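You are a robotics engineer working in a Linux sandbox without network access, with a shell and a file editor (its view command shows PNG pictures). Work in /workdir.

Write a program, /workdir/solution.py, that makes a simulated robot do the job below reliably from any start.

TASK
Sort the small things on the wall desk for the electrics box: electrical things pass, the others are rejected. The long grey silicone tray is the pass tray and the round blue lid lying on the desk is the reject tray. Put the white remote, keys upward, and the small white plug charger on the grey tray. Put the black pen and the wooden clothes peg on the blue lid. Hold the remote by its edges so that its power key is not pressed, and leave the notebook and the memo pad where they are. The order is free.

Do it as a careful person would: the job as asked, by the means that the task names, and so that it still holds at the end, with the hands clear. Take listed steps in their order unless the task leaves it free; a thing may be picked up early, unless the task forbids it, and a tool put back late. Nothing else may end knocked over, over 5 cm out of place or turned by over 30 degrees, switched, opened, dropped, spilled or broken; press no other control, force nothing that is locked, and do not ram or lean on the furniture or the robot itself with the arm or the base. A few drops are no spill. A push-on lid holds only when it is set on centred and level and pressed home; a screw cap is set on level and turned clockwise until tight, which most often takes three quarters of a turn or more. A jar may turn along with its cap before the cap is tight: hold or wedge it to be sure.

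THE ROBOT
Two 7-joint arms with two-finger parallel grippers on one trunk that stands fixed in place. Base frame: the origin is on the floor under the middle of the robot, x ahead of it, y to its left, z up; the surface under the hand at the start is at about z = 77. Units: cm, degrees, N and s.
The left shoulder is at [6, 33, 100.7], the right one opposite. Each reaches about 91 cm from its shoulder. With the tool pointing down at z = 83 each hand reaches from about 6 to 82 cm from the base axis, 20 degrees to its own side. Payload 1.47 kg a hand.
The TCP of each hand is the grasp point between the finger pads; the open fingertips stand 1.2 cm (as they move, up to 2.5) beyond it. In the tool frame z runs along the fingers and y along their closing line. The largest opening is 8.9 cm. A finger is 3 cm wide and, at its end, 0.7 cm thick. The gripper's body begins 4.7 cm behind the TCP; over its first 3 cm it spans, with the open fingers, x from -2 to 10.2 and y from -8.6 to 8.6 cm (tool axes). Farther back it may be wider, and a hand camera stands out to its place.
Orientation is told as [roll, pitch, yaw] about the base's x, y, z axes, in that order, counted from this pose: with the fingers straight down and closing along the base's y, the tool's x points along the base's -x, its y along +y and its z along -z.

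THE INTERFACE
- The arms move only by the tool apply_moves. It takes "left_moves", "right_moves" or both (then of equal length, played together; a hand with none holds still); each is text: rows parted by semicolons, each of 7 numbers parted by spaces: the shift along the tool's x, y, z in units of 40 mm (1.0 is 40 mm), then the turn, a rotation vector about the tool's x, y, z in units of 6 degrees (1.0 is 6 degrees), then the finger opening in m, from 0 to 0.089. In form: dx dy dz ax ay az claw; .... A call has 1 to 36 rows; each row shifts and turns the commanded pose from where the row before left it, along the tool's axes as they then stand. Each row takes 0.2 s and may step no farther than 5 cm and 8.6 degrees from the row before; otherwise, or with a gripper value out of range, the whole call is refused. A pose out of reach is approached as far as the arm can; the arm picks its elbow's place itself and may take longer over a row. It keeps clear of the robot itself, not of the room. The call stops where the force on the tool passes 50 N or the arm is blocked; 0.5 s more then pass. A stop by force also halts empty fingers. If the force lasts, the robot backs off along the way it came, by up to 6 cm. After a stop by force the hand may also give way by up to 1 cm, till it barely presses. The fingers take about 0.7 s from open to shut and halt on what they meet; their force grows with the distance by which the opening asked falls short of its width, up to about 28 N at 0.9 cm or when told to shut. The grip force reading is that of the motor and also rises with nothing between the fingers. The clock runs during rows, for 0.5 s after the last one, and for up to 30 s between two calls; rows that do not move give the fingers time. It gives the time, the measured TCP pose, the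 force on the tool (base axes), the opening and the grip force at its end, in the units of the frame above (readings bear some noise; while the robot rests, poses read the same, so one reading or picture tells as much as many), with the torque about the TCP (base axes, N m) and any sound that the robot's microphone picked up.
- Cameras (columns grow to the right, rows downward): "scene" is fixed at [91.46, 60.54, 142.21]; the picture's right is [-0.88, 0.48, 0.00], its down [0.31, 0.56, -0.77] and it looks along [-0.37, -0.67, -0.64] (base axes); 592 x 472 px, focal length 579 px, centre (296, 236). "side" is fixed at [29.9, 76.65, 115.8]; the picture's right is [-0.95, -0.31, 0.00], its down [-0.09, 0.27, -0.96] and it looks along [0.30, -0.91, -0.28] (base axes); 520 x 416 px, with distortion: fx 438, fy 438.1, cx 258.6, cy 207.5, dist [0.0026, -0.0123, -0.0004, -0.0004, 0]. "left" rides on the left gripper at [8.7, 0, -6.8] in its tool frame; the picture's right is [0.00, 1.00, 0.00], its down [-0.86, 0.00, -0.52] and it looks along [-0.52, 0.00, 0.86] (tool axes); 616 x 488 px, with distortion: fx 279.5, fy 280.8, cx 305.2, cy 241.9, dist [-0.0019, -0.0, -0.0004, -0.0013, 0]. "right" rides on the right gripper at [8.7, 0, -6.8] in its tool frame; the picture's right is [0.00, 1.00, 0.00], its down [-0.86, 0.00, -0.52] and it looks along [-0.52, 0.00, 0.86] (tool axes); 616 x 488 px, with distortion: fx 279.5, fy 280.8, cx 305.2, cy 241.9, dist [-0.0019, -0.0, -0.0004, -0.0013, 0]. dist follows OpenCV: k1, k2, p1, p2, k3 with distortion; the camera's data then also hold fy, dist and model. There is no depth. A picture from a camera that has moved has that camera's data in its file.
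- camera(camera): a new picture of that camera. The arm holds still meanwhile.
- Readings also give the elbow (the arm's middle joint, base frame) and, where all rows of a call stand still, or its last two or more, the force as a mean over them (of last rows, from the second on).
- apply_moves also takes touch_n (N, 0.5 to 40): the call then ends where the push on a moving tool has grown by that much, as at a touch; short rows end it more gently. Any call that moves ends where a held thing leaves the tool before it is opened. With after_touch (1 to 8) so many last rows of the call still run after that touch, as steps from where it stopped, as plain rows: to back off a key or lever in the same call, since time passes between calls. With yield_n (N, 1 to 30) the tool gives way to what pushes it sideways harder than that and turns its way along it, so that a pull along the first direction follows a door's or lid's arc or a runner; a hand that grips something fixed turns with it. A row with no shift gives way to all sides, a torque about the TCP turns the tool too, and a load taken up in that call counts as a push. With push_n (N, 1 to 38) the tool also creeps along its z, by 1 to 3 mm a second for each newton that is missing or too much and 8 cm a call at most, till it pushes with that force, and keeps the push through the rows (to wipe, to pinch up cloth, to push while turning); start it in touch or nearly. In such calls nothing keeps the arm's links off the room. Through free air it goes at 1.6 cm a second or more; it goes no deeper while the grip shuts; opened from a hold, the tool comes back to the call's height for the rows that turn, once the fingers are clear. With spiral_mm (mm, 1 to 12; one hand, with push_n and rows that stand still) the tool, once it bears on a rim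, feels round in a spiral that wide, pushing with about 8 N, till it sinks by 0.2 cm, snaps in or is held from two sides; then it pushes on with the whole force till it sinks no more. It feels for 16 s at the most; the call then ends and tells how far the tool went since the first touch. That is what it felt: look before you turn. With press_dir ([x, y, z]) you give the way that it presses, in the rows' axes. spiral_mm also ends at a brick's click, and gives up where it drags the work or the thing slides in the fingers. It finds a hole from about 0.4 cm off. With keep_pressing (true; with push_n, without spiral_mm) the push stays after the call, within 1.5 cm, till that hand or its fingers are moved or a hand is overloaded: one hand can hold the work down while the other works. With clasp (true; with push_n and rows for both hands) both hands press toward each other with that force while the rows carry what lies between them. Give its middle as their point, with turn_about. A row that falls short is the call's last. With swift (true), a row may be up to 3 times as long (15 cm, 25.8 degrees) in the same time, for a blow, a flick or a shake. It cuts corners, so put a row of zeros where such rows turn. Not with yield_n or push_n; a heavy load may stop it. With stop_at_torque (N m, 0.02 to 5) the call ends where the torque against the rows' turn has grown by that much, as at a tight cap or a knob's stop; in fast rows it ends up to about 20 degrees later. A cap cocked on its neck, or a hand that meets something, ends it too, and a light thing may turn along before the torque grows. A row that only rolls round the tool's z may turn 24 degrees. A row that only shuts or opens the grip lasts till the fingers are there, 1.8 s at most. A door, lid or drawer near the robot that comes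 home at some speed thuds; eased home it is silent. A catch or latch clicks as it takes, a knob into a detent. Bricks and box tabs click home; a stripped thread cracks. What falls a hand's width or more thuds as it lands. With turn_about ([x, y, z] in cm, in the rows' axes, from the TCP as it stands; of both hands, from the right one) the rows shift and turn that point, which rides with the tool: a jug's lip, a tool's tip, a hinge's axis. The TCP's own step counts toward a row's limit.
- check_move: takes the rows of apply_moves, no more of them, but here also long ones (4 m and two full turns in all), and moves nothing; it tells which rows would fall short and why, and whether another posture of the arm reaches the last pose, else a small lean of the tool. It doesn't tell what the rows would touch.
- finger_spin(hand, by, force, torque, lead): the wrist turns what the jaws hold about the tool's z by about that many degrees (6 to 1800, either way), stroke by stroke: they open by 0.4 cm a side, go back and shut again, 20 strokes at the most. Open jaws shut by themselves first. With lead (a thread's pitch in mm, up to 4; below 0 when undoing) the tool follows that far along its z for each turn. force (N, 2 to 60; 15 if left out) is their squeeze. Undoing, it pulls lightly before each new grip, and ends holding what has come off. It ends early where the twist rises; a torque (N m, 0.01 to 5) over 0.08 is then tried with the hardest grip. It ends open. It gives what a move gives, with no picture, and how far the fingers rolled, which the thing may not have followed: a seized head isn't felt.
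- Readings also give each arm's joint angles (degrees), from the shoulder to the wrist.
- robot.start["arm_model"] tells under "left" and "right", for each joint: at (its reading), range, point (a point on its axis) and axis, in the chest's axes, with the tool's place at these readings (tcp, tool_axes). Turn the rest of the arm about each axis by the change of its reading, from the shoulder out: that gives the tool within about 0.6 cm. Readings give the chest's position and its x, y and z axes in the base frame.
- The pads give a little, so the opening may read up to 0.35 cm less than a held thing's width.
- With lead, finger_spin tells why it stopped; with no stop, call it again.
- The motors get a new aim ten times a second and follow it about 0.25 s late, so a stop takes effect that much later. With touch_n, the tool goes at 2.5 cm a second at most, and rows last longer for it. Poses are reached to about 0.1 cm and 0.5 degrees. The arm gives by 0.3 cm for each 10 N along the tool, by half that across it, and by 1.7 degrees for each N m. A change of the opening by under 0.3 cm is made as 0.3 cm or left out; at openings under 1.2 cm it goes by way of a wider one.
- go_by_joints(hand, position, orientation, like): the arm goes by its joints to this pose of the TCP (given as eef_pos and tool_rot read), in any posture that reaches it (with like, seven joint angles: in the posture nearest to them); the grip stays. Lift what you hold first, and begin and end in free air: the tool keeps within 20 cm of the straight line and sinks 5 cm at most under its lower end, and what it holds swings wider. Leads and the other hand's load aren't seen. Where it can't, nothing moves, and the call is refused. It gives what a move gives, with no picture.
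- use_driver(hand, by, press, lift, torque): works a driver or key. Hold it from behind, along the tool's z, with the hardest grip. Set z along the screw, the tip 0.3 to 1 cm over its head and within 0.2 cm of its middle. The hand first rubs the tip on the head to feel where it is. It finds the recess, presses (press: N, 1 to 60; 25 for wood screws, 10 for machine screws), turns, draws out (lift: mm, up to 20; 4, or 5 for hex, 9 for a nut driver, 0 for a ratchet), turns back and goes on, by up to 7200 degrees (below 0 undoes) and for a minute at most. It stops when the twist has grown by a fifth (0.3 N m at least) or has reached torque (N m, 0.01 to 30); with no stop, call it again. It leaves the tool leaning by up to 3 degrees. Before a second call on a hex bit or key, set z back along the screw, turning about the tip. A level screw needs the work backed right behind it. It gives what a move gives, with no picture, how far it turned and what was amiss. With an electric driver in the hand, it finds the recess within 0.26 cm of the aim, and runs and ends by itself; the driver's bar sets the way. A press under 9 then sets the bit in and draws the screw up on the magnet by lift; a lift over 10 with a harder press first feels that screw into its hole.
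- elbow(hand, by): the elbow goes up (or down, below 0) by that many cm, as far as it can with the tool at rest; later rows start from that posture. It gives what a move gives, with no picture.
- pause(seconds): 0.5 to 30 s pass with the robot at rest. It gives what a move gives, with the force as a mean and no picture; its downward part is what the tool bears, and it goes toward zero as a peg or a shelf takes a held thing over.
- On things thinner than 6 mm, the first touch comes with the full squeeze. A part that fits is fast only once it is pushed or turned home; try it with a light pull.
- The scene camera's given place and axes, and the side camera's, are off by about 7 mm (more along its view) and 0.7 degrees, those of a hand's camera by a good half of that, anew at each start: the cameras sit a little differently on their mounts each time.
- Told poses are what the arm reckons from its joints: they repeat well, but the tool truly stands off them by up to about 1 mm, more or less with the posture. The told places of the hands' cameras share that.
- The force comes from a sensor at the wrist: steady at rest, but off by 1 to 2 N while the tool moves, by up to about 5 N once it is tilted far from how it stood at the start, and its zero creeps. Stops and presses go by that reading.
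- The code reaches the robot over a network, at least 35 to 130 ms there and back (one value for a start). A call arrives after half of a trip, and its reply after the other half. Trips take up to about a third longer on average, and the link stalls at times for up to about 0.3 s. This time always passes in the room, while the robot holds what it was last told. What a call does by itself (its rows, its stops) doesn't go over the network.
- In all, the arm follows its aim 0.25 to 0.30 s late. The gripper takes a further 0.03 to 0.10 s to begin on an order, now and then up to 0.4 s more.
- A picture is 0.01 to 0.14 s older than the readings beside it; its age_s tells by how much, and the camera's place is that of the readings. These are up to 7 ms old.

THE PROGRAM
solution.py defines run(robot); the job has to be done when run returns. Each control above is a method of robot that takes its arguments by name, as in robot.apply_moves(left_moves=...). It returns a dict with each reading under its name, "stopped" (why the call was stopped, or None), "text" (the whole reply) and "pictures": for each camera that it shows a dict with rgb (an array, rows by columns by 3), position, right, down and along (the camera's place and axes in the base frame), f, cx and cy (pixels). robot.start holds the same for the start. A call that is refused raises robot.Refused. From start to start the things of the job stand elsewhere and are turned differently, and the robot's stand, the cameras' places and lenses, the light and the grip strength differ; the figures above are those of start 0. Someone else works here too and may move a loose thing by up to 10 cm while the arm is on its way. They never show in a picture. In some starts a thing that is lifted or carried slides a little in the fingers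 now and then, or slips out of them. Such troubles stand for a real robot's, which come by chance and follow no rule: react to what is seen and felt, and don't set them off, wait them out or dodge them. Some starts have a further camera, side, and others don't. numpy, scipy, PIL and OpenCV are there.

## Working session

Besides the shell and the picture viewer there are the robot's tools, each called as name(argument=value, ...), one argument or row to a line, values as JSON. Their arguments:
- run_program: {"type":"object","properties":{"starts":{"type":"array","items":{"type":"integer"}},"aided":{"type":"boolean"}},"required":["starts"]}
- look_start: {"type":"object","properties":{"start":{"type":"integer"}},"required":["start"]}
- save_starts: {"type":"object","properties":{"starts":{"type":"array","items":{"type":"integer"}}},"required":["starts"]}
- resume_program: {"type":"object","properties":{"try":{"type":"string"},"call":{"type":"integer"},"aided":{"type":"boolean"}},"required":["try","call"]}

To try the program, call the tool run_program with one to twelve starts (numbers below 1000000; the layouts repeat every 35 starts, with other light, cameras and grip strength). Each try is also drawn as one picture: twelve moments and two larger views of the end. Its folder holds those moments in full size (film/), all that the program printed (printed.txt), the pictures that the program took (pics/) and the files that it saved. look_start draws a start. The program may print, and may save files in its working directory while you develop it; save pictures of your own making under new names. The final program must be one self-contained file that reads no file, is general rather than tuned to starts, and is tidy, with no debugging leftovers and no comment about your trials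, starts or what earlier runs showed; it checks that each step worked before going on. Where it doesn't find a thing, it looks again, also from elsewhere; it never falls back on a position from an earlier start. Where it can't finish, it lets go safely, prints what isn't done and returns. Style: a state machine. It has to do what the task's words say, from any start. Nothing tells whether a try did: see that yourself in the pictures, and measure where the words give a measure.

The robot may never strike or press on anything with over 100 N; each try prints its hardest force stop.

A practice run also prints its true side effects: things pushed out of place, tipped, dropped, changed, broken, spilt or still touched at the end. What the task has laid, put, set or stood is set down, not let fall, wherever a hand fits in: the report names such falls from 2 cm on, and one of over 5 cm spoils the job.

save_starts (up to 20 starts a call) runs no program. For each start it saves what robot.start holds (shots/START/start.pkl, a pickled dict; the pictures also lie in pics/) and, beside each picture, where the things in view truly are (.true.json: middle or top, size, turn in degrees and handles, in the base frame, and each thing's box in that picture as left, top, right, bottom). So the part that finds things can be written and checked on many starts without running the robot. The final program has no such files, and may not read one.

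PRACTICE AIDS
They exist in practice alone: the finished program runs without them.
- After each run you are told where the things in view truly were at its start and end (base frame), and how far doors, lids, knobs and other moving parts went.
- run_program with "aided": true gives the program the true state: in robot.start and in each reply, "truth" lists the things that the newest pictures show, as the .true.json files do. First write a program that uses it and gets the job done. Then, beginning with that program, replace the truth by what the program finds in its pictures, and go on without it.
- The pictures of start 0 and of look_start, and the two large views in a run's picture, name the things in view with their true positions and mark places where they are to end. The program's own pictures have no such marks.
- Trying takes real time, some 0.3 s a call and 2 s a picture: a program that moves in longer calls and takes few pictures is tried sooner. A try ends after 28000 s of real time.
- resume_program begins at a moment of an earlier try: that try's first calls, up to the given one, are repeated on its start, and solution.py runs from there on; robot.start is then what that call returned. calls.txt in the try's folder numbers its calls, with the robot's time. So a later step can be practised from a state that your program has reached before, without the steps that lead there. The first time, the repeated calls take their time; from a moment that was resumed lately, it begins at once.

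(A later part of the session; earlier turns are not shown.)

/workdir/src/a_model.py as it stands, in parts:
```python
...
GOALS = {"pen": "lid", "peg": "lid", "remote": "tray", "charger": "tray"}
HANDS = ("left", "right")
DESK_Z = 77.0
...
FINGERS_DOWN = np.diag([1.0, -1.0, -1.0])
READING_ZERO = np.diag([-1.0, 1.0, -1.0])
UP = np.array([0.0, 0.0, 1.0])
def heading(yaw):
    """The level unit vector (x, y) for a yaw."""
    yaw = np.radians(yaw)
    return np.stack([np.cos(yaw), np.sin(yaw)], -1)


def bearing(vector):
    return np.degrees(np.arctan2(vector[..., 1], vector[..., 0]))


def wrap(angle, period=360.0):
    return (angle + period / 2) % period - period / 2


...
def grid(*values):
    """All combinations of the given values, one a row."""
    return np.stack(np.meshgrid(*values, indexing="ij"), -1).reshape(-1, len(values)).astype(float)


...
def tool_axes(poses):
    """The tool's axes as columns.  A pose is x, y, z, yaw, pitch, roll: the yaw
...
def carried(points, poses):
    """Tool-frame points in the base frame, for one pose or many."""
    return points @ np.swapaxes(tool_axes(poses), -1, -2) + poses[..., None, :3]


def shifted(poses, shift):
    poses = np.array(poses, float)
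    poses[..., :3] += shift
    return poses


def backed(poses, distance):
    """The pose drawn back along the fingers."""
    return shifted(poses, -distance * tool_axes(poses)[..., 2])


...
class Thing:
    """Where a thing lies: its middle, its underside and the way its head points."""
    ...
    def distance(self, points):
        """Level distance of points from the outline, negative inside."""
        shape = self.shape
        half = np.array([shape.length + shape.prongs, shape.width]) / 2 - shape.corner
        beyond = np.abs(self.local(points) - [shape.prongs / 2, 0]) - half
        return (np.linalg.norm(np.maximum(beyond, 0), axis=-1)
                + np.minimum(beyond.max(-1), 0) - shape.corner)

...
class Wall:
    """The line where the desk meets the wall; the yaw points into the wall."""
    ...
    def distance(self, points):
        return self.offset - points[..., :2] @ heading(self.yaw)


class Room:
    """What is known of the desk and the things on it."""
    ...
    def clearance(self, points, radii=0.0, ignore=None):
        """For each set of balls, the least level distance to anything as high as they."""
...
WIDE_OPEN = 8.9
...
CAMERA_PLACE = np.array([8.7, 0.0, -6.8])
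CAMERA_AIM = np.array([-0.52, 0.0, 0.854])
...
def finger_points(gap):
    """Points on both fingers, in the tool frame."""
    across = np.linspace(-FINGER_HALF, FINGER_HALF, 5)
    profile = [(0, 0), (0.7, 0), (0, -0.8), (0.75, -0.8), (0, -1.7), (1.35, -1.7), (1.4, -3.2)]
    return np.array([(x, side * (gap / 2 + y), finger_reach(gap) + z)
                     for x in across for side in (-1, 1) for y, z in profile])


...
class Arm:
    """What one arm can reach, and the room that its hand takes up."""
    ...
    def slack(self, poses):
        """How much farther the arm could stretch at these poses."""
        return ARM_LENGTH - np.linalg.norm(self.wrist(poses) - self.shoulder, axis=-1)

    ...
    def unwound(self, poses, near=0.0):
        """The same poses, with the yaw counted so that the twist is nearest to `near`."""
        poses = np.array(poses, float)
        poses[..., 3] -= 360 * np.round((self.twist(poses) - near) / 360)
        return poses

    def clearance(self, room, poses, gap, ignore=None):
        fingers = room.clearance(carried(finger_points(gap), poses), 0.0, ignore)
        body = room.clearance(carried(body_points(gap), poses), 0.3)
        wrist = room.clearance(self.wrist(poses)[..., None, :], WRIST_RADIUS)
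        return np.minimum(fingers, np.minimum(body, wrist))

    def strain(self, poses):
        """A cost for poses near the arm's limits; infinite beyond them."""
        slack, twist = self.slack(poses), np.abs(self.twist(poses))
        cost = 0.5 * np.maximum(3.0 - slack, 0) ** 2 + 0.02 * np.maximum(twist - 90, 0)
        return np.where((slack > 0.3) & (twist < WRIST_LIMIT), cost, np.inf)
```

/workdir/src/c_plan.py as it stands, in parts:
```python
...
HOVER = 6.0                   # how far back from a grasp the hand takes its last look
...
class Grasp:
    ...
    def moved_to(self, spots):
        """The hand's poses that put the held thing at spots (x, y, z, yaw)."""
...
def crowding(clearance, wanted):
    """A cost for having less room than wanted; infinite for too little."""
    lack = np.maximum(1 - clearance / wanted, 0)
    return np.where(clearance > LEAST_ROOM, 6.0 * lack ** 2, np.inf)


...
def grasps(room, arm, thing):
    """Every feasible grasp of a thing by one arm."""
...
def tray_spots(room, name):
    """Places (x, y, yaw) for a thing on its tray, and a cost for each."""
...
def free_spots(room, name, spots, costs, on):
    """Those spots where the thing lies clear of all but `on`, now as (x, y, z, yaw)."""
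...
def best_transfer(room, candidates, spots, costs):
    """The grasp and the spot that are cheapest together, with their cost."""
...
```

```bash
cd /workdir/src; cat >> c_plan.py <<'E'


def between(start, end, step):
    """Poses from after `start` up to `end`, in steps short enough for one row."""
    change = end - start
    count = max(np.linalg.norm(change[:3]) / step, np.abs(change[3:]).sum() / (2.7 * step), 1)
    return np.linspace(start, end, int(np.ceil(count - 1e-6)) + 1)[1:]


def trace(start, stops, step):
    return np.concatenate([between(a, b, step) for a, b in zip([start, *stops], stops)])


def route(room, arm, start, end, gap, floor, grasp=None):
    """Stops of a free way between two poses whose middle part keeps the tool's
    point at `floor` or higher, or None.  With a grasp, its thing rides along."""
    ignore = grasp.thing.name if grasp else None

    def room_along(poses):
        room_left = arm.clearance(room, poses, gap, ignore)
        if grasp:
            load = room.clearance(carried(grasp.load(), poses), 0.0, ignore)
            room_left = np.minimum(room_left, load)
        return room_left

    def drawn_in(pose, height, pull):
        inward = heading(bearing(arm.shoulder - pose[:3])) - heading(room.wall.yaw)
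        inward *= pull / np.linalg.norm(inward)
        return shifted(pose, [*inward, max(height - pose[2], 0)])

    ends = np.array([start, end])
    wanted = min(2.0, room_along(ends).min() - 0.05)
    least_slack = min(0.8, arm.slack(ends).min() - 0.2)
    ways = []
    for lift, first, last in itertools.product((0, 2, 5, 10, 16), *[(0, 3, 8, 16)] * 2):
        out, back = drawn_in(start, floor + lift, first), drawn_in(end, floor + lift, last)
        cost = (6 if grasp else 1) * lift + first + last
        ways.append((cost, [out, back, end]))
        ways.append((cost + 6, [out, np.append(out[:3], end[3:]), back, end]))
        ways.append((cost + 6, [out, np.append(back[:3], start[3:]), back, end]))
    for _, stops in sorted(ways, key=lambda way: way[0]):
        poses = trace(start, stops, 1.5)
        if (arm.slack(poses).min() > least_slack and np.abs(arm.twist(poses)).max() < 185
                and room_along(poses).min() > wanted):
            return stops
    return None


def lookouts(room, arm, target, distance):
    """Poses from which the hand's camera sees a point from that far, the best first."""
    angles = grid(np.arange(-180, 180, 15), np.arange(0, 61, 10), (0,))
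    poses = np.column_stack([np.zeros((len(angles), 3)), angles])
    axes = tool_axes(poses)
    aim = axes @ (CAMERA_AIM + [0.12, 0, 0])
    aim /= np.linalg.norm(aim, axis=1, keepdims=True)
    poses[:, :3] = target - distance * aim - axes @ CAMERA_PLACE
    poses = arm.unwound(poses)
    costs = arm.strain(poses) + crowding(arm.clearance(room, poses, WIDE_OPEN) - 2.0, 3.0)
    costs += 12 * (1 + aim[:, 2]) + np.abs(arm.twist(poses)) / 60
    costs += np.where(poses[:, 2] > DESK_Z + 9, 0, np.inf)
    return [poses[i] for i in np.argsort(costs) if np.isfinite(costs[i])]
E
cat > d_hand.py <<'E'


# ---------------------------------------------------------------- the robot

ROW_SHIFT, ROW_TURN, MOST_ROWS = 4.0, 6.0, 36


class Trouble(Exception):
    """A step did not go as planned."""


class Hand:
    """Drives one arm and keeps its latest readings."""

    def __init__(self, robot, name):
        self.robot = robot
        self.name = name
        self.arm = Arm(name, robot.start)
        self.readings = robot.start
        self.opening = WIDE_OPEN

    def read(self, what):
        return np.array(self.readings[f"{self.name}_{what}"], float)

    @property
    def gap(self):
        return float(self.read("finger_gap"))

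    @property
    def pose(self):
        axes = Rotation.from_euler("xyz", self.read("tool_rot"), degrees=True).as_matrix()
        turn = Rotation.from_matrix(axes @ READING_ZERO @ FINGERS_DOWN)
        yaw, roll, pitch = turn.as_euler("ZXY", degrees=True)
        twist = self.arm.wrist_sign * self.read("joint angles")[6]
        return self.arm.unwound([*self.read("eef_pos"), yaw, -pitch, roll], twist)

    def rows(self, poses):
        poses = np.vstack([self.pose, poses])
        axes = tool_axes(poses)
        inverse = np.swapaxes(axes[:-1], 1, 2)
        shifts = (inverse @ np.diff(poses[:, :3], axis=0)[..., None])[..., 0]
        turns = Rotation.from_matrix(inverse @ axes[1:]).as_rotvec(degrees=True)
        rows = np.column_stack([shifts / ROW_SHIFT, turns / ROW_TURN])
        return "; ".join(" ".join(f"{value:.5f}" for value in (*row, self.opening / 100))
                         for row in rows)

    def follow(self, poses, **options):
        """Goes through the poses, one a row.  Tells why it was stopped, if it was."""
        for first in range(0, len(poses), MOST_ROWS):
            moves = {f"{self.name}_moves": self.rows(poses[first:first + MOST_ROWS])}
            self.readings = self.robot.apply_moves(**moves, **options)
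            if self.readings["stopped"]:
                return self.readings["stopped"]
        return None

    def go(self, stops, step=3.0):
        """Goes through the stops and makes sure that it has arrived."""
        poses = trace(self.pose, stops, step)
        stopped = self.follow(np.vstack([poses, poses[-1]]))
        miss = self.pose - stops[-1]
        if stopped or np.linalg.norm(miss[:3]) > 0.6 or np.abs(wrap(miss[3:])).max() > 3:
            raise Trouble(f"the {self.name} hand did not arrive: {stopped or 'it fell short'}")

    def feel(self, quick, slow, force):
        """Goes to one pose, then creeps to another.  Tells whether it touched something."""
        poses = np.vstack([between(self.pose, quick, 0.5), between(quick, slow, 0.08)])
        return bool(self.follow(poses, touch_n=force))

    def set_fingers(self, opening, shift=0.0):
        self.opening = opening
        self.follow(np.linspace(self.pose, shifted(self.pose, shift), 4)[[1, 2, 3, 3]])
E
cat > ../dev/exp1.py <<'E'

import pickle
NAMES={'air conditioner remote':('remote',90),'silicone iron rest':('tray',90),'pen':('pen',-90),'blue tub lid':('lid',0),'clothes peg':('peg',0),'plug charger':('charger',0),'notebook':('notebook',90),'memo pad':('memo',90),'wet wipes tub':('tub',0)}
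def tthing(t):
    n,dy=NAMES[t['name']];xy=np.array(t['centre'][:2]);yaw=t['yaw']+dy
    if n=='charger': xy=xy-.85*heading(yaw)
    if n=='peg': xy=xy+.38*heading(yaw+90)
    return Thing(n,xy,t['foot_top_z'][0],yaw)
class Spy:
    def __init__(s,r): s.r=r;s.start=r.start;s.Refused=r.Refused;s.log=[('start',{},r.start)];s.last=r.start
    def __getattr__(s,n):
        f=getattr(s.r,n)
        def g(**k):
            r=f(**k);s.log.append((n,k,r));s.last=r
            if n=='apply_moves':
                h='left' if 'left_moves' in k else 'right'
                print('   .',len(s.log)-1,r['clock'],h,k[h+'_moves'].count(';')+1,r[h+'_eef_pos'],r[h+'_tool_rot'],'F',r[h+'_contact_force'],'gap',r[h+'_finger_gap'],r[h+'_grip_force'],'q',r[h+'_joint angles'],'STOP '+str(r['stopped']) if r['stopped'] else '')
            return r
        return g
def run(robot):
    robot=Spy(robot)
    try: job(robot)
    finally: pickle.dump(robot.log,open('log.pkl','wb'))
def job(robot):
    room=Room();hands={h:Hand(robot,h) for h in HANDS}
    def absorb(r,show=None):
        for t in r['truth']:
            if t['name'] in NAMES:
                th=tthing(t)
                old=room.things.get(th.name)
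                if old is not None and np.linalg.norm(old.xy-th.xy)>.3: print('  MOVED',th.name,old.xy.round(1),th.xy.round(1),round(old.yaw),round(th.yaw))
                room.things[th.name]=th
                if th.name==show: print('  TRUE',t['name'],t['centre'],t['yaw'],t['tilt'],t['foot_top_z'])
            if t['name']=='right desk drawer': room.wall=Wall(-45,(t['centre'][0]-t['centre'][1])*2**-.5+28.4)
    absorb(robot.start)
    if room.wall is None: room.wall=Wall(-45,75.7 if room.things['lid'].xy@heading(-45)>64.5 else 70.7)
    def look(h,show=None): absorb(robot.camera(camera=h),show)
    def travel(h,end,gap,floor=87,grasp=None):
        st=route(room,h.arm,h.pose,end,max(gap,h.gap) if not grasp else h.gap,floor,grasp)
        if st is None: raise Trouble('no route')
        if not grasp: h.opening=gap
        h.go(st,1.5 if grasp else 3.0)
    def park(h):
        s=h.arm.shoulder
        p=h.arm.unwound([*(s[:2]+([21,8] if h.name=='left' else [22,2])),106,0,0,0])
        if np.linalg.norm(h.pose-p)>3: travel(h,p,WIDE_OPEN)
    park(hands['right'])
    L=hands['left']
    for k,name in enumerate(('lid','charger')):
        xy=room.things[name].xy; xy=xy+(room.wall.distance(xy)-24)*heading(-45)-(6 if k==0 else 4)*heading(45)
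        travel(L,lookouts(room,L.arm,np.append(xy,77),36)[0],WIDE_OPEN);look('left')
    for name in GOALS:
      for attempt in range(3):
       try:
        def plan():
            c=[g for h in hands.values() for g in grasps(room,h.arm,room.things[name])]
            return best_transfer(room,c,*free_spots(room,name,*tray_spots(room,name),room.things[GOALS[name]]))
        g,spot,cost=plan()
        if g is None: print('NO PLAN',name);break
        h=hands[g.arm.name]
        print('==',name,h.name,g.grip.turn,g.opening,g.pose.round(1),round(cost,1))
        park(hands['left' if h.name=='right' else 'right'])
        travel(h,backed(g.pose,HOVER),g.opening)
        look(h.name,name)
        if np.linalg.norm(room.things[name].xy-g.thing.xy)>.3: continue
        t=h.feel(shifted(g.pose,.7*UP),shifted(g.pose,-.9*UP),2.5)
        low=carried(finger_points(g.opening),h.pose)[:,2].min()
        planned=carried(finger_points(g.opening),g.pose)[:,2].min()-g.thing.z
        print('  touch',t,'tips over support %.2f'%(low-g.thing.z),'planned %.2f'%planned)
        p=g.pose.copy();p[2]=h.pose[2]+planned+.03
        h.follow(p[None])
        h.set_fingers(0.0,-g.sink*UP)
        up=81.5-g.thing.z if name=='pen' else 80.7-g.thing.z
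        floor=g.pose[2]+up
        h.go([shifted(h.pose,2*UP)],1.0)
        look(h.name,name)
        if h.gap<.5: print('  MISSED');h.set_fingers(g.opening);h.go([backed(h.pose,5)]);continue
        end=g.moved_to(spot);above=end.copy();above[2]=floor
        room.things[name]=g.thing
        travel(h,above,0,floor,g)
        look(h.name,name)
        t=h.feel(shifted(end,1.2*UP),shifted(end,-1.0*UP),3.0)
        print('  set touch',t,'above plan %.2f'%(h.pose[2]-end[2]))
        h.set_fingers(g.opening,(g.sink+.05)*UP)
        h.go([backed(h.pose,HOVER)],1.5)
        print('  WANTED',spot.round(1))
        room.things[name]=Thing(name,spot[:2],spot[2],spot[3])
        look(h.name,name)
        break
       except Trouble as e:
        print('TROUBLE',e)
        if h.opening==0:
            h.set_fingers(g.opening);h.go([shifted(h.pose,4*UP)])
        look(h.name,name)
    for h in hands.values(): park(h)
    look('scene')
E
cat a_model.py c_plan.py d_hand.py ../dev/exp1.py > ../solution.py
```

```text
(no output)
```

run_program(
  starts=[0],
  aided=true,
)

```text
start 0: the program ran to its end; ended at 149 s after 63 calls; force stops 0; side effects: none; picture: runs/004_start0/film.png
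truly, at the start (base frame, cm): air conditioner remote middle [57.6, 11.0, 79.1], turned -45.0 degrees; silicone iron rest middle [44.4, -10.4, 77.6], turned 45.0 degrees; pen middle [65.0, 10.7, 78.7], turned -55.0 degrees; blue tub lid middle [70.9, -10.1, 77.5], turned -45.0 degrees; clothes peg middle [78.0, -16.0, 77.5], turned 47.0 degrees; plug charger middle [83.9, 18.8, 78.2], turned 126.0 degrees; power key middle [57.3, 10.6, 80.2], slid to -0.0 (shut 0.0, open 0.2); notebook middle [61.3, 7.3, 77.6], turned -51.0 degrees; memo pad middle [57.6, -1.0, 78.6], turned -69.0 degrees; right desk drawer middle [62.7, 2.9, 68.0], slid to 0.0 (shut 0.0, open 28.0); peg jaw middle [77.8, -15.2, 77.5], turned to -0.0 degrees (shut 0.0, open 15.0)
truly, at the end (base frame, cm): air conditioner remote middle [42.2, -8.2, 78.5], turned -135.0 degrees; silicone iron rest middle [44.4, -10.4, 77.6], turned 45.0 degrees; pen middle [70.6, -10.3, 78.4], turned -61.0 degrees; blue tub lid middle [70.9, -10.1, 77.5], turned -45.0 degrees; clothes peg middle [69.5, -7.5, 78.4], turned 30.0 degrees; plug charger middle [50.1, -17.1, 78.8], turned -146.0 degrees; power key middle [41.9, -7.9, 79.6], slid to -0.0 (shut 0.0, open 0.2)
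truly, parts that move: power key slides from 0 (shut) to 2 (open) mm: -0 at the start, -0 to -0 on the way, -0 at the end; right desk drawer slides from 0 (shut) to 280 (open) mm: 0 at the start, 0 to 0 on the way, 0 at the end; peg jaw turns from 0 (shut) to 15 (open) degrees: -0 at the start, -0 to -0 on the way, -0 at the end; left desk drawer slides from 0 (shut) to 280 (open) mm: 0 at the start, 0 to 0 on the way, 0 at the end
] 
  WANTED [ 42.3  -8.3  77.4 315. ]
  TRUE air conditioner remote [42.2, -8.2, 78.5] -135.0 0 [77.6, 79.5]
== charger left 0.0 6.0 [ 84.   18.4  80.2 -54.   30.    5. ] 4.5
   . 48 116.9 left 20 [81.75, 20.76, 85.32] [-5.9, 29.8, 123.4] F [0.2, 0.1, -0.1] gap 6.01 0.1 q [-3.1, 53.2, 13.7, 67.2, 14.3, 38.2, -61.7] 
  TRUE plug charger [83.9, 18.8, 78.2] 126.0 0 [77.0, 79.4]
   . 50 122.9 left 32 [83.89, 18.28, 79.97] [-5.8, 29.7, 122.9] F [-0.2, 0.2, 0.7] gap 6.04 0.2 q [0.5, 65.3, 13.0, 54.1, 12.7, 38.8, -60.3] STOP stopped in row 27 (left hand): the force on the tool changed by as much as was asked; the commanded pose now lies on the row's line, as far along as the tool got
  touch True tips over support 0.10 planned 0.29
   . 51 123.7 left 1 [84.01, 18.49, 80.26] [-5.9, 29.7, 122.9] F [-0.2, 0.1, 0.1] gap 6.01 0.1 q [0.4, 65.2, 13.0, 53.8, 12.6, 39.2, -60.3] 
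   . 52 125.5 left 4 [84.0, 18.46, 80.26] [-5.9, 29.7, 123.3] F [0.3, -0.1, 0.4] gap 3.72 27.4 q [0.5, 65.0, 12.8, 54.1, 12.6, 38.9, -59.8] 
   . 53 126.7 left 3 [84.02, 18.42, 82.3] [-5.8, 29.7, 123.3] F [0.0, -0.1, -0.3] gap 3.72 28.0 q [0.5, 63.1, 12.7, 54.1, 12.4, 40.7, -59.0] 
  TRUE plug charger [84.0, 18.8, 80.3] 125.0 0 [79.1, 81.5]
   . 55 134.5 left 36 [50.4, -17.08, 83.98] [-5.8, 29.7, -148.2] F [-0.1, 0.0, -0.4] gap 3.72 27.7 q [82.6, 62.7, -47.3, 61.9, 11.5, 70.6, 83.4] 
   . 56 135.3 left 1 [50.49, -17.21, 83.83] [-5.4, 30.0, -147.5] F [-0.1, 0.0, -0.3] gap 3.72 27.7 q [82.6, 63.1, -47.4, 61.6, 11.6, 70.5, 84.2] 
  MOVED charger [84.4 18.1] [ 50.8 -16.6] 126 -146
  TRUE plug charger [50.1, -17.1, 81.8] -146.0 0 [80.6, 83.0]
   . 58 140.2 left 33 [50.47, -17.13, 80.83] [-5.9, 29.7, -147.7] F [0.2, 0.1, 0.4] gap 3.72 28.0 q [82.0, 65.3, -46.1, 62.0, 12.0, 68.4, 84.9] STOP stopped in row 21 (left hand): the force on the tool changed by as much as was asked; the commanded pose now lies on the row's line, as far along as the tool got
  set touch True above plan 0.27
   . 59 141.7 left 4 [50.47, -17.13, 80.83] [-5.9, 29.7, -147.7] F [0.0, 0.1, 0.2] gap 6.01 0.0 q [82.0, 65.3, -46.1, 62.0, 12.0, 68.4, 84.9] 
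   . 60 143.3 left 5 [48.22, -19.23, 86.01] [-5.8, 29.7, -147.7] F [-0.1, 0.2, -0.1] gap 6.01 0.0 q [82.4, 63.1, -46.4, 55.5, 10.6, 76.7, 85.9] 
  WANTED [ 50.8 -16.8  77.4 575. ]
  TRUE plug charger [50.1, -17.1, 78.8] -146.0 0 [77.6, 80.0]
   . 62 149.2 left 26 [27.19, 41.0, 106.05] [0.0, -0.2, 179.9] F [-0.1, -0.1, 0.1] gap 8.88 0.0 q [74.4, -86.1, -33.1, 134.7, -40.4, 123.3, 46.7]
```

```bash
cd /workdir; ls src dev runs; sed 's/STOP stopped in row \([0-9]*\).*/STOP \1/' runs/004_start0/printed.txt | cut -c1-190
```

```text
dev:
base.py
exp1.py
geo.py
m.png
m1.png
m1.py
m2.png
m2.py
mont.py
tab.py
tp.py

runs:
002_start0
003_start0
004_start0

src:
a_model.py
c_plan.py
d_hand.py
   . 1 5.8 right 26 [27.93, -31.01, 105.87] [-0.1, 0.1, 180.0] F [-0.3, 0.0, -0.2] gap 8.88 0.0 q [12.4, -52.3, -4.3, 142.1, -3.3, 89.9, 9.8] 
   . 2 11.2 left 24 [56.83, -5.6, 103.53] [0.1, 20.0, 149.9] F [0.1, 0.2, 0.0] gap 8.88 0.0 q [61.4, 18.1, -27.6, 91.5, 7.9, 52.5, 2.6] 
   . 4 14.5 left 13 [74.51, 17.32, 102.69] [0.0, 30.1, 165.1] F [0.2, 0.3, -0.2] gap 8.88 0.0 q [37.7, 27.0, -31.4, 86.8, 22.7, 41.0, -15.5] 
== pen right 0.0 2.8 [65.1 10.5 81.2 35.  10.   5. ] 0.8
   . 6 20.1 left 21 [26.95, 41.06, 105.93] [-0.2, 0.0, 179.8] F [0.0, 0.2, 0.0] gap 8.88 0.1 q [25.0, -59.7, -25.0, 140.2, -21.7, 96.5, 9.0] 
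   . 7 25.6 right 22 [64.61, 9.32, 86.94] [-5.2, 9.7, -145.9] F [0.2, -0.2, -0.1] gap 2.76 0.1 q [28.4, 50.8, 10.6, 61.2, -3.5, 58.6, 1.4] 
  TRUE pen [65.0, 10.7, 78.7] -55.0 0 [78.2, 79.1]
   . 9 31.0 right 31 [65.21, 10.58, 81.06] [-4.8, 10.0, -145.9] F [-0.4, 0.1, 0.4] gap 2.76 0.2 q [29.8, 57.8, 9.8, 58.6, -4.3, 54.0, 2.0] STOP 24
  touch True tips over support -0.00 planned 0.10
   . 10 31.8 right 1 [65.08, 10.51, 81.11] [-5.2, 9.8, -145.9] F [0.0, -0.1, -0.2] gap 2.76 0.0 q [29.5, 57.6, 10.0, 58.8, -4.0, 54.2, 1.8] 
   . 11 33.6 right 4 [65.07, 10.52, 81.17] [-5.2, 9.8, -145.9] F [0.0, 0.1, 0.3] gap 0.96 28.2 q [29.5, 57.6, 10.0, 58.7, -4.0, 54.3, 1.8] 
   . 12 34.8 right 3 [65.07, 10.49, 83.1] [-5.2, 10.0, -146.0] F [-0.1, -0.4, 0.0] gap 0.96 27.7 q [29.5, 56.0, 10.2, 58.6, -3.9, 55.9, 1.9] 
  TRUE pen [65.0, 10.7, 80.6] -55.0 1 [80.1, 81.1]
   . 14 39.1 right 18 [70.62, -10.47, 84.51] [-5.1, 10.1, -150.6] F [-0.3, -0.1, -0.2] gap 0.96 28.4 q [10.2, 43.3, 10.0, 78.1, 0.3, 50.2, -13.0] 
  MOVED pen [65.  10.7] [ 70.5 -10.3] -145 -150
  TRUE pen [70.5, -10.3, 82.0] -60.0 1 [81.5, 82.5]
   . 16 43.0 right 35 [70.67, -10.47, 80.93] [-5.1, 10.0, -151.1] F [-0.4, 0.2, 0.9] gap 0.96 27.8 q [10.5, 46.3, 9.7, 79.0, 0.2, 46.4, -12.8] STOP 16
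  set touch True above plan 0.73
   . 17 44.6 right 4 [70.66, -10.47, 81.02] [-5.1, 10.0, -151.1] F [0.1, 0.1, 0.0] gap 2.76 0.0 q [10.4, 46.2, 9.7, 79.1, 0.2, 46.4, -12.8] 
   . 18 46.2 right 5 [70.0, -11.44, 86.92] [-5.1, 10.0, -151.1] F [0.1, 0.1, -0.1] gap 2.76 0.0 q [9.2, 39.7, 10.2, 80.0, 0.8, 52.1, -13.2] 
  WANTED [ 70.5 -10.3  77.3 210. ]
  TRUE pen [70.6, -10.3, 78.4] -61.0 0 [77.9, 78.9]
== peg right 90 8.9 [ 77.9 -15.9  79.3 137.  -20.    0. ] 6.8
   . 20 52.9 right 24 [76.41, -14.53, 84.98] [-0.1, -19.9, -43.0] F [0.2, -0.4, 0.1] gap 8.88 0.0 q [11.7, 54.9, 14.7, 58.5, -33.9, 62.2, -102.9] 
  TRUE clothes peg [78.0, -16.0, 77.5] 47.0 0 [77.0, 78.0]
   . 22 59.4 right 31 [77.98, -15.9, 78.68] [0.0, -19.8, -43.1] F [-0.4, -0.1, 0.9] gap 8.88 0.7 q [11.2, 62.8, 13.3, 54.5, -34.7, 57.6, -103.1] STOP 29
  touch True tips over support 0.04 planned 0.66
   . 23 60.3 right 1 [77.85, -15.93, 79.34] [0.1, -20.3, -43.1] F [0.2, -0.3, 0.1] gap 8.88 0.0 q [11.2, 61.4, 13.1, 56.0, -35.0, 57.4, -102.6] 
   . 24 62.1 right 4 [77.86, -15.9, 79.36] [0.1, -20.3, -43.1] F [0.0, -0.2, 0.1] gap 7.2 27.9 q [11.2, 61.4, 13.1, 56.0, -35.0, 57.4, -102.6] 
   . 25 63.3 right 3 [77.83, -15.89, 81.34] [0.1, -20.3, -43.1] F [0.2, -0.1, -0.2] gap 7.2 27.9 q [11.2, 59.7, 13.5, 55.8, -34.5, 59.1, -103.3] 
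  TRUE clothes peg [78.0, -16.1, 79.5] 47.0 0 [79.0, 80.0]
   . 27 66.6 right 13 [69.35, -7.46, 83.06] [-0.2, -19.9, -59.6] F [0.3, -0.1, -0.6] gap 7.2 28.1 q [21.0, 51.7, 11.9, 65.0, -32.1, 67.0, -78.3] 
  MOVED peg [ 77.7 -15.7] [69.3 -7.4] 47 30
  TRUE clothes peg [69.5, -7.7, 81.2] 30.0 0 [80.7, 81.7]
   . 29 70.3 right 33 [69.34, -7.33, 80.29] [0.0, -20.0, -60.1] F [0.0, 0.1, 0.5] gap 7.2 27.9 q [21.3, 54.0, 11.3, 65.6, -32.6, 64.4, -76.6] STOP 15
  set touch True above plan 0.69
   . 30 71.9 right 4 [69.34, -7.34, 80.38] [0.0, -20.0, -60.1] F [0.1, 0.2, 0.2] gap 8.88 0.0 q [21.3, 53.9, 11.3, 65.5, -32.6, 64.4, -76.6] 
   . 31 73.5 right 5 [68.28, -5.62, 85.95] [0.0, -20.0, -60.1] F [0.1, 0.2, 0.0] gap 8.88 0.1 q [22.9, 49.9, 12.3, 63.3, -31.2, 70.8, -77.6] 
  WANTED [69.2 -7.2 77.3 30. ]
  TRUE clothes peg [69.5, -7.5, 78.4] 30.0 0 [77.9, 78.9]
== remote left 0.0 6.8 [57.6 11.  80.6 45.   0.   0. ] 0.6
   . 33 81.8 right 36 [25.12, -29.87, 105.98] [-0.1, -1.0, -173.6] F [-0.1, 0.0, 0.2] gap 8.88 0.0 q [-19.5, -59.8, 15.0, 143.0, 12.8, 96.8, -16.9] 
   . 34 83.0 right 3 [28.03, -30.97, 106.04] [-0.1, -0.1, -180.0] F [-0.2, -0.2, -0.1] gap 8.88 0.0 q [-22.9, -54.7, 16.1, 141.1, 13.2, 92.5, -12.9] 
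   . 35 87.8 left 19 [57.61, 10.91, 86.56] [-0.1, -0.1, -135.2] F [0.0, 0.0, -0.1] gap 6.8 0.0 q [36.2, 24.2, -14.8, 103.0, 7.5, 53.8, 63.0] 
  TRUE air conditioner remote [57.6, 11.0, 79.1] -45.0 0 [78.2, 80.1]
   . 37 94.2 left 31 [57.65, 11.13, 80.19] [-0.1, 0.0, -135.2] F [-0.3, 0.5, 1.1] gap 6.8 0.0 q [36.7, 30.1, -15.3, 105.8, 10.7, 45.5, 60.7] STOP 29
  touch True tips over support 0.08 planned 0.49
   . 38 95.0 left 1 [57.5, 10.96, 80.64] [-0.1, 0.0, -134.6] F [0.0, 0.0, -0.1] gap 6.8 0.0 q [37.1, 29.6, -15.5, 105.8, 10.6, 46.1, 61.5] 
   . 39 96.8 left 4 [57.5, 10.98, 80.69] [0.3, 0.1, -134.7] F [0.1, -0.1, -0.1] gap 4.8 28.1 q [37.1, 29.3, -15.5, 106.3, 10.6, 45.4, 61.4] 
   . 40 98.0 left 3 [57.55, 10.95, 82.65] [0.4, 0.1, -134.6] F [0.1, -0.1, -0.7] gap 4.8 28.3 q [37.3, 27.4, -15.9, 105.7, 9.9, 47.9, 61.9] 
  TRUE air conditioner remote [57.5, 11.1, 81.1] -45.0 0 [80.2, 82.1]
   . 42 103.8 left 26 [42.29, -8.27, 83.14] [-0.2, -0.3, 135.1] F [0.2, -0.1, -1.0] gap 4.8 28.5 q [43.7, 24.6, 5.5, 107.8, -3.3, 48.1, 6.0] 
  MOVED remote [57.6 11. ] [42.3 -8.2] 45 -45
  TRUE air conditioner remote [42.3, -8.2, 81.6] -135.0 1 [80.6, 82.6]
   . 44 108.0 left 33 [42.26, -8.29, 80.14] [0.3, -0.1, 135.1] F [0.1, 0.0, -0.8] gap 4.8 27.3 q [43.5, 27.5, 5.6, 109.0, -3.2, 43.7, 5.9] STOP 17
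  set touch True above plan 0.35
   . 45 109.6 left 4 [42.25, -8.3, 80.24] [0.3, -0.1, 135.1] F [-0.1, -0.1, 0.0] gap 6.8 0.0 q [43.5, 27.4, 5.6, 109.0, -3.2, 43.8, 5.9] 
   . 46 111.2 left 5 [42.3, -8.27, 86.23] [0.3, 0.2, 134.6] F [-0.1, 0.1, -0.2] gap 6.8 0.1 q [42.8, 21.6, 6.3, 106.9, -2.5, 51.5, 5.0] 
  WANTED [ 42.3  -8.3  77.4 315. ]
  TRUE air conditioner remote [42.2, -8.2, 78.5] -135.0 0 [77.6, 79.5]
== charger left 0.0 6.0 [ 84.   18.4  80.2 -54.   30.    5. ] 4.5
   . 48 116.9 left 20 [81.75, 20.76, 85.32] [-5.9, 29.8, 123.4] F [0.2, 0.1, -0.1] gap 6.01 0.1 q [-3.1, 53.2, 13.7, 67.2, 14.3, 38.2, -61.7] 
  TRUE plug charger [83.9, 18.8, 78.2] 126.0 0 [77.0, 79.4]
   . 50 122.9 left 32 [83.89, 18.28, 79.97] [-5.8, 29.7, 122.9] F [-0.2, 0.2, 0.7] gap 6.04 0.2 q [0.5, 65.3, 13.0, 54.1, 12.7, 38.8, -60.3] STOP 27
  touch True tips over support 0.10 planned 0.29
   . 51 123.7 left 1 [84.01, 18.49, 80.26] [-5.9, 29.7, 122.9] F [-0.2, 0.1, 0.1] gap 6.01 0.1 q [0.4, 65.2, 13.0, 53.8, 12.6, 39.2, -60.3] 
   . 52 125.5 left 4 [84.0, 18.46, 80.26] [-5.9, 29.7, 123.3] F [0.3, -0.1, 0.4] gap 3.72 27.4 q [0.5, 65.0, 12.8, 54.1, 12.6, 38.9, -59.8] 
   . 53 126.7 left 3 [84.02, 18.42, 82.3] [-5.8, 29.7, 123.3] F [0.0, -0.1, -0.3] gap 3.72 28.0 q [0.5, 63.1, 12.7, 54.1, 12.4, 40.7, -59.0] 
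  TRUE plug charger [84.0, 18.8, 80.3] 125.0 0 [79.1, 81.5]
   . 55 134.5 left 36 [50.4, -17.08, 83.98] [-5.8, 29.7, -148.2] F [-0.1, 0.0, -0.4] gap 3.72 27.7 q [82.6, 62.7, -47.3, 61.9, 11.5, 70.6, 83.4] 
   . 56 135.3 left 1 [50.49, -17.21, 83.83] [-5.4, 30.0, -147.5] F [-0.1, 0.0, -0.3] gap 3.72 27.7 q [82.6, 63.1, -47.4, 61.6, 11.6, 70.5, 84.2] 
  MOVED charger [84.4 18.1] [ 50.8 -16.6] 126 -146
  TRUE plug charger [50.1, -17.1, 81.8] -146.0 0 [80.6, 83.0]
   . 58 140.2 left 33 [50.47, -17.13, 80.83] [-5.9, 29.7, -147.7] F [0.2, 0.1, 0.4] gap 3.72 28.0 q [82.0, 65.3, -46.1, 62.0, 12.0, 68.4, 84.9] STOP 21
  set touch True above plan 0.27
   . 59 141.7 left 4 [50.47, -17.13, 80.83] [-5.9, 29.7, -147.7] F [0.0, 0.1, 0.2] gap 6.01 0.0 q [82.0, 65.3, -46.1, 62.0, 12.0, 68.4, 84.9] 
   . 60 143.3 left 5 [48.22, -19.23, 86.01] [-5.8, 29.7, -147.7] F [-0.1, 0.2, -0.1] gap 6.01 0.0 q [82.4, 63.1, -46.4, 55.5, 10.6, 76.7, 85.9] 
  WANTED [ 50.8 -16.8  77.4 575. ]
  TRUE plug charger [50.1, -17.1, 78.8] -146.0 0 [77.6, 80.0]
   . 62 149.2 left 26 [27.19, 41.0, 106.05] [0.0, -0.2, 179.9] F [-0.1, -0.1, 0.1] gap 8.88 0.0 q [74.4, -86.1, -33.1, 134.7, -40.4, 123.3, 46.7] 
```

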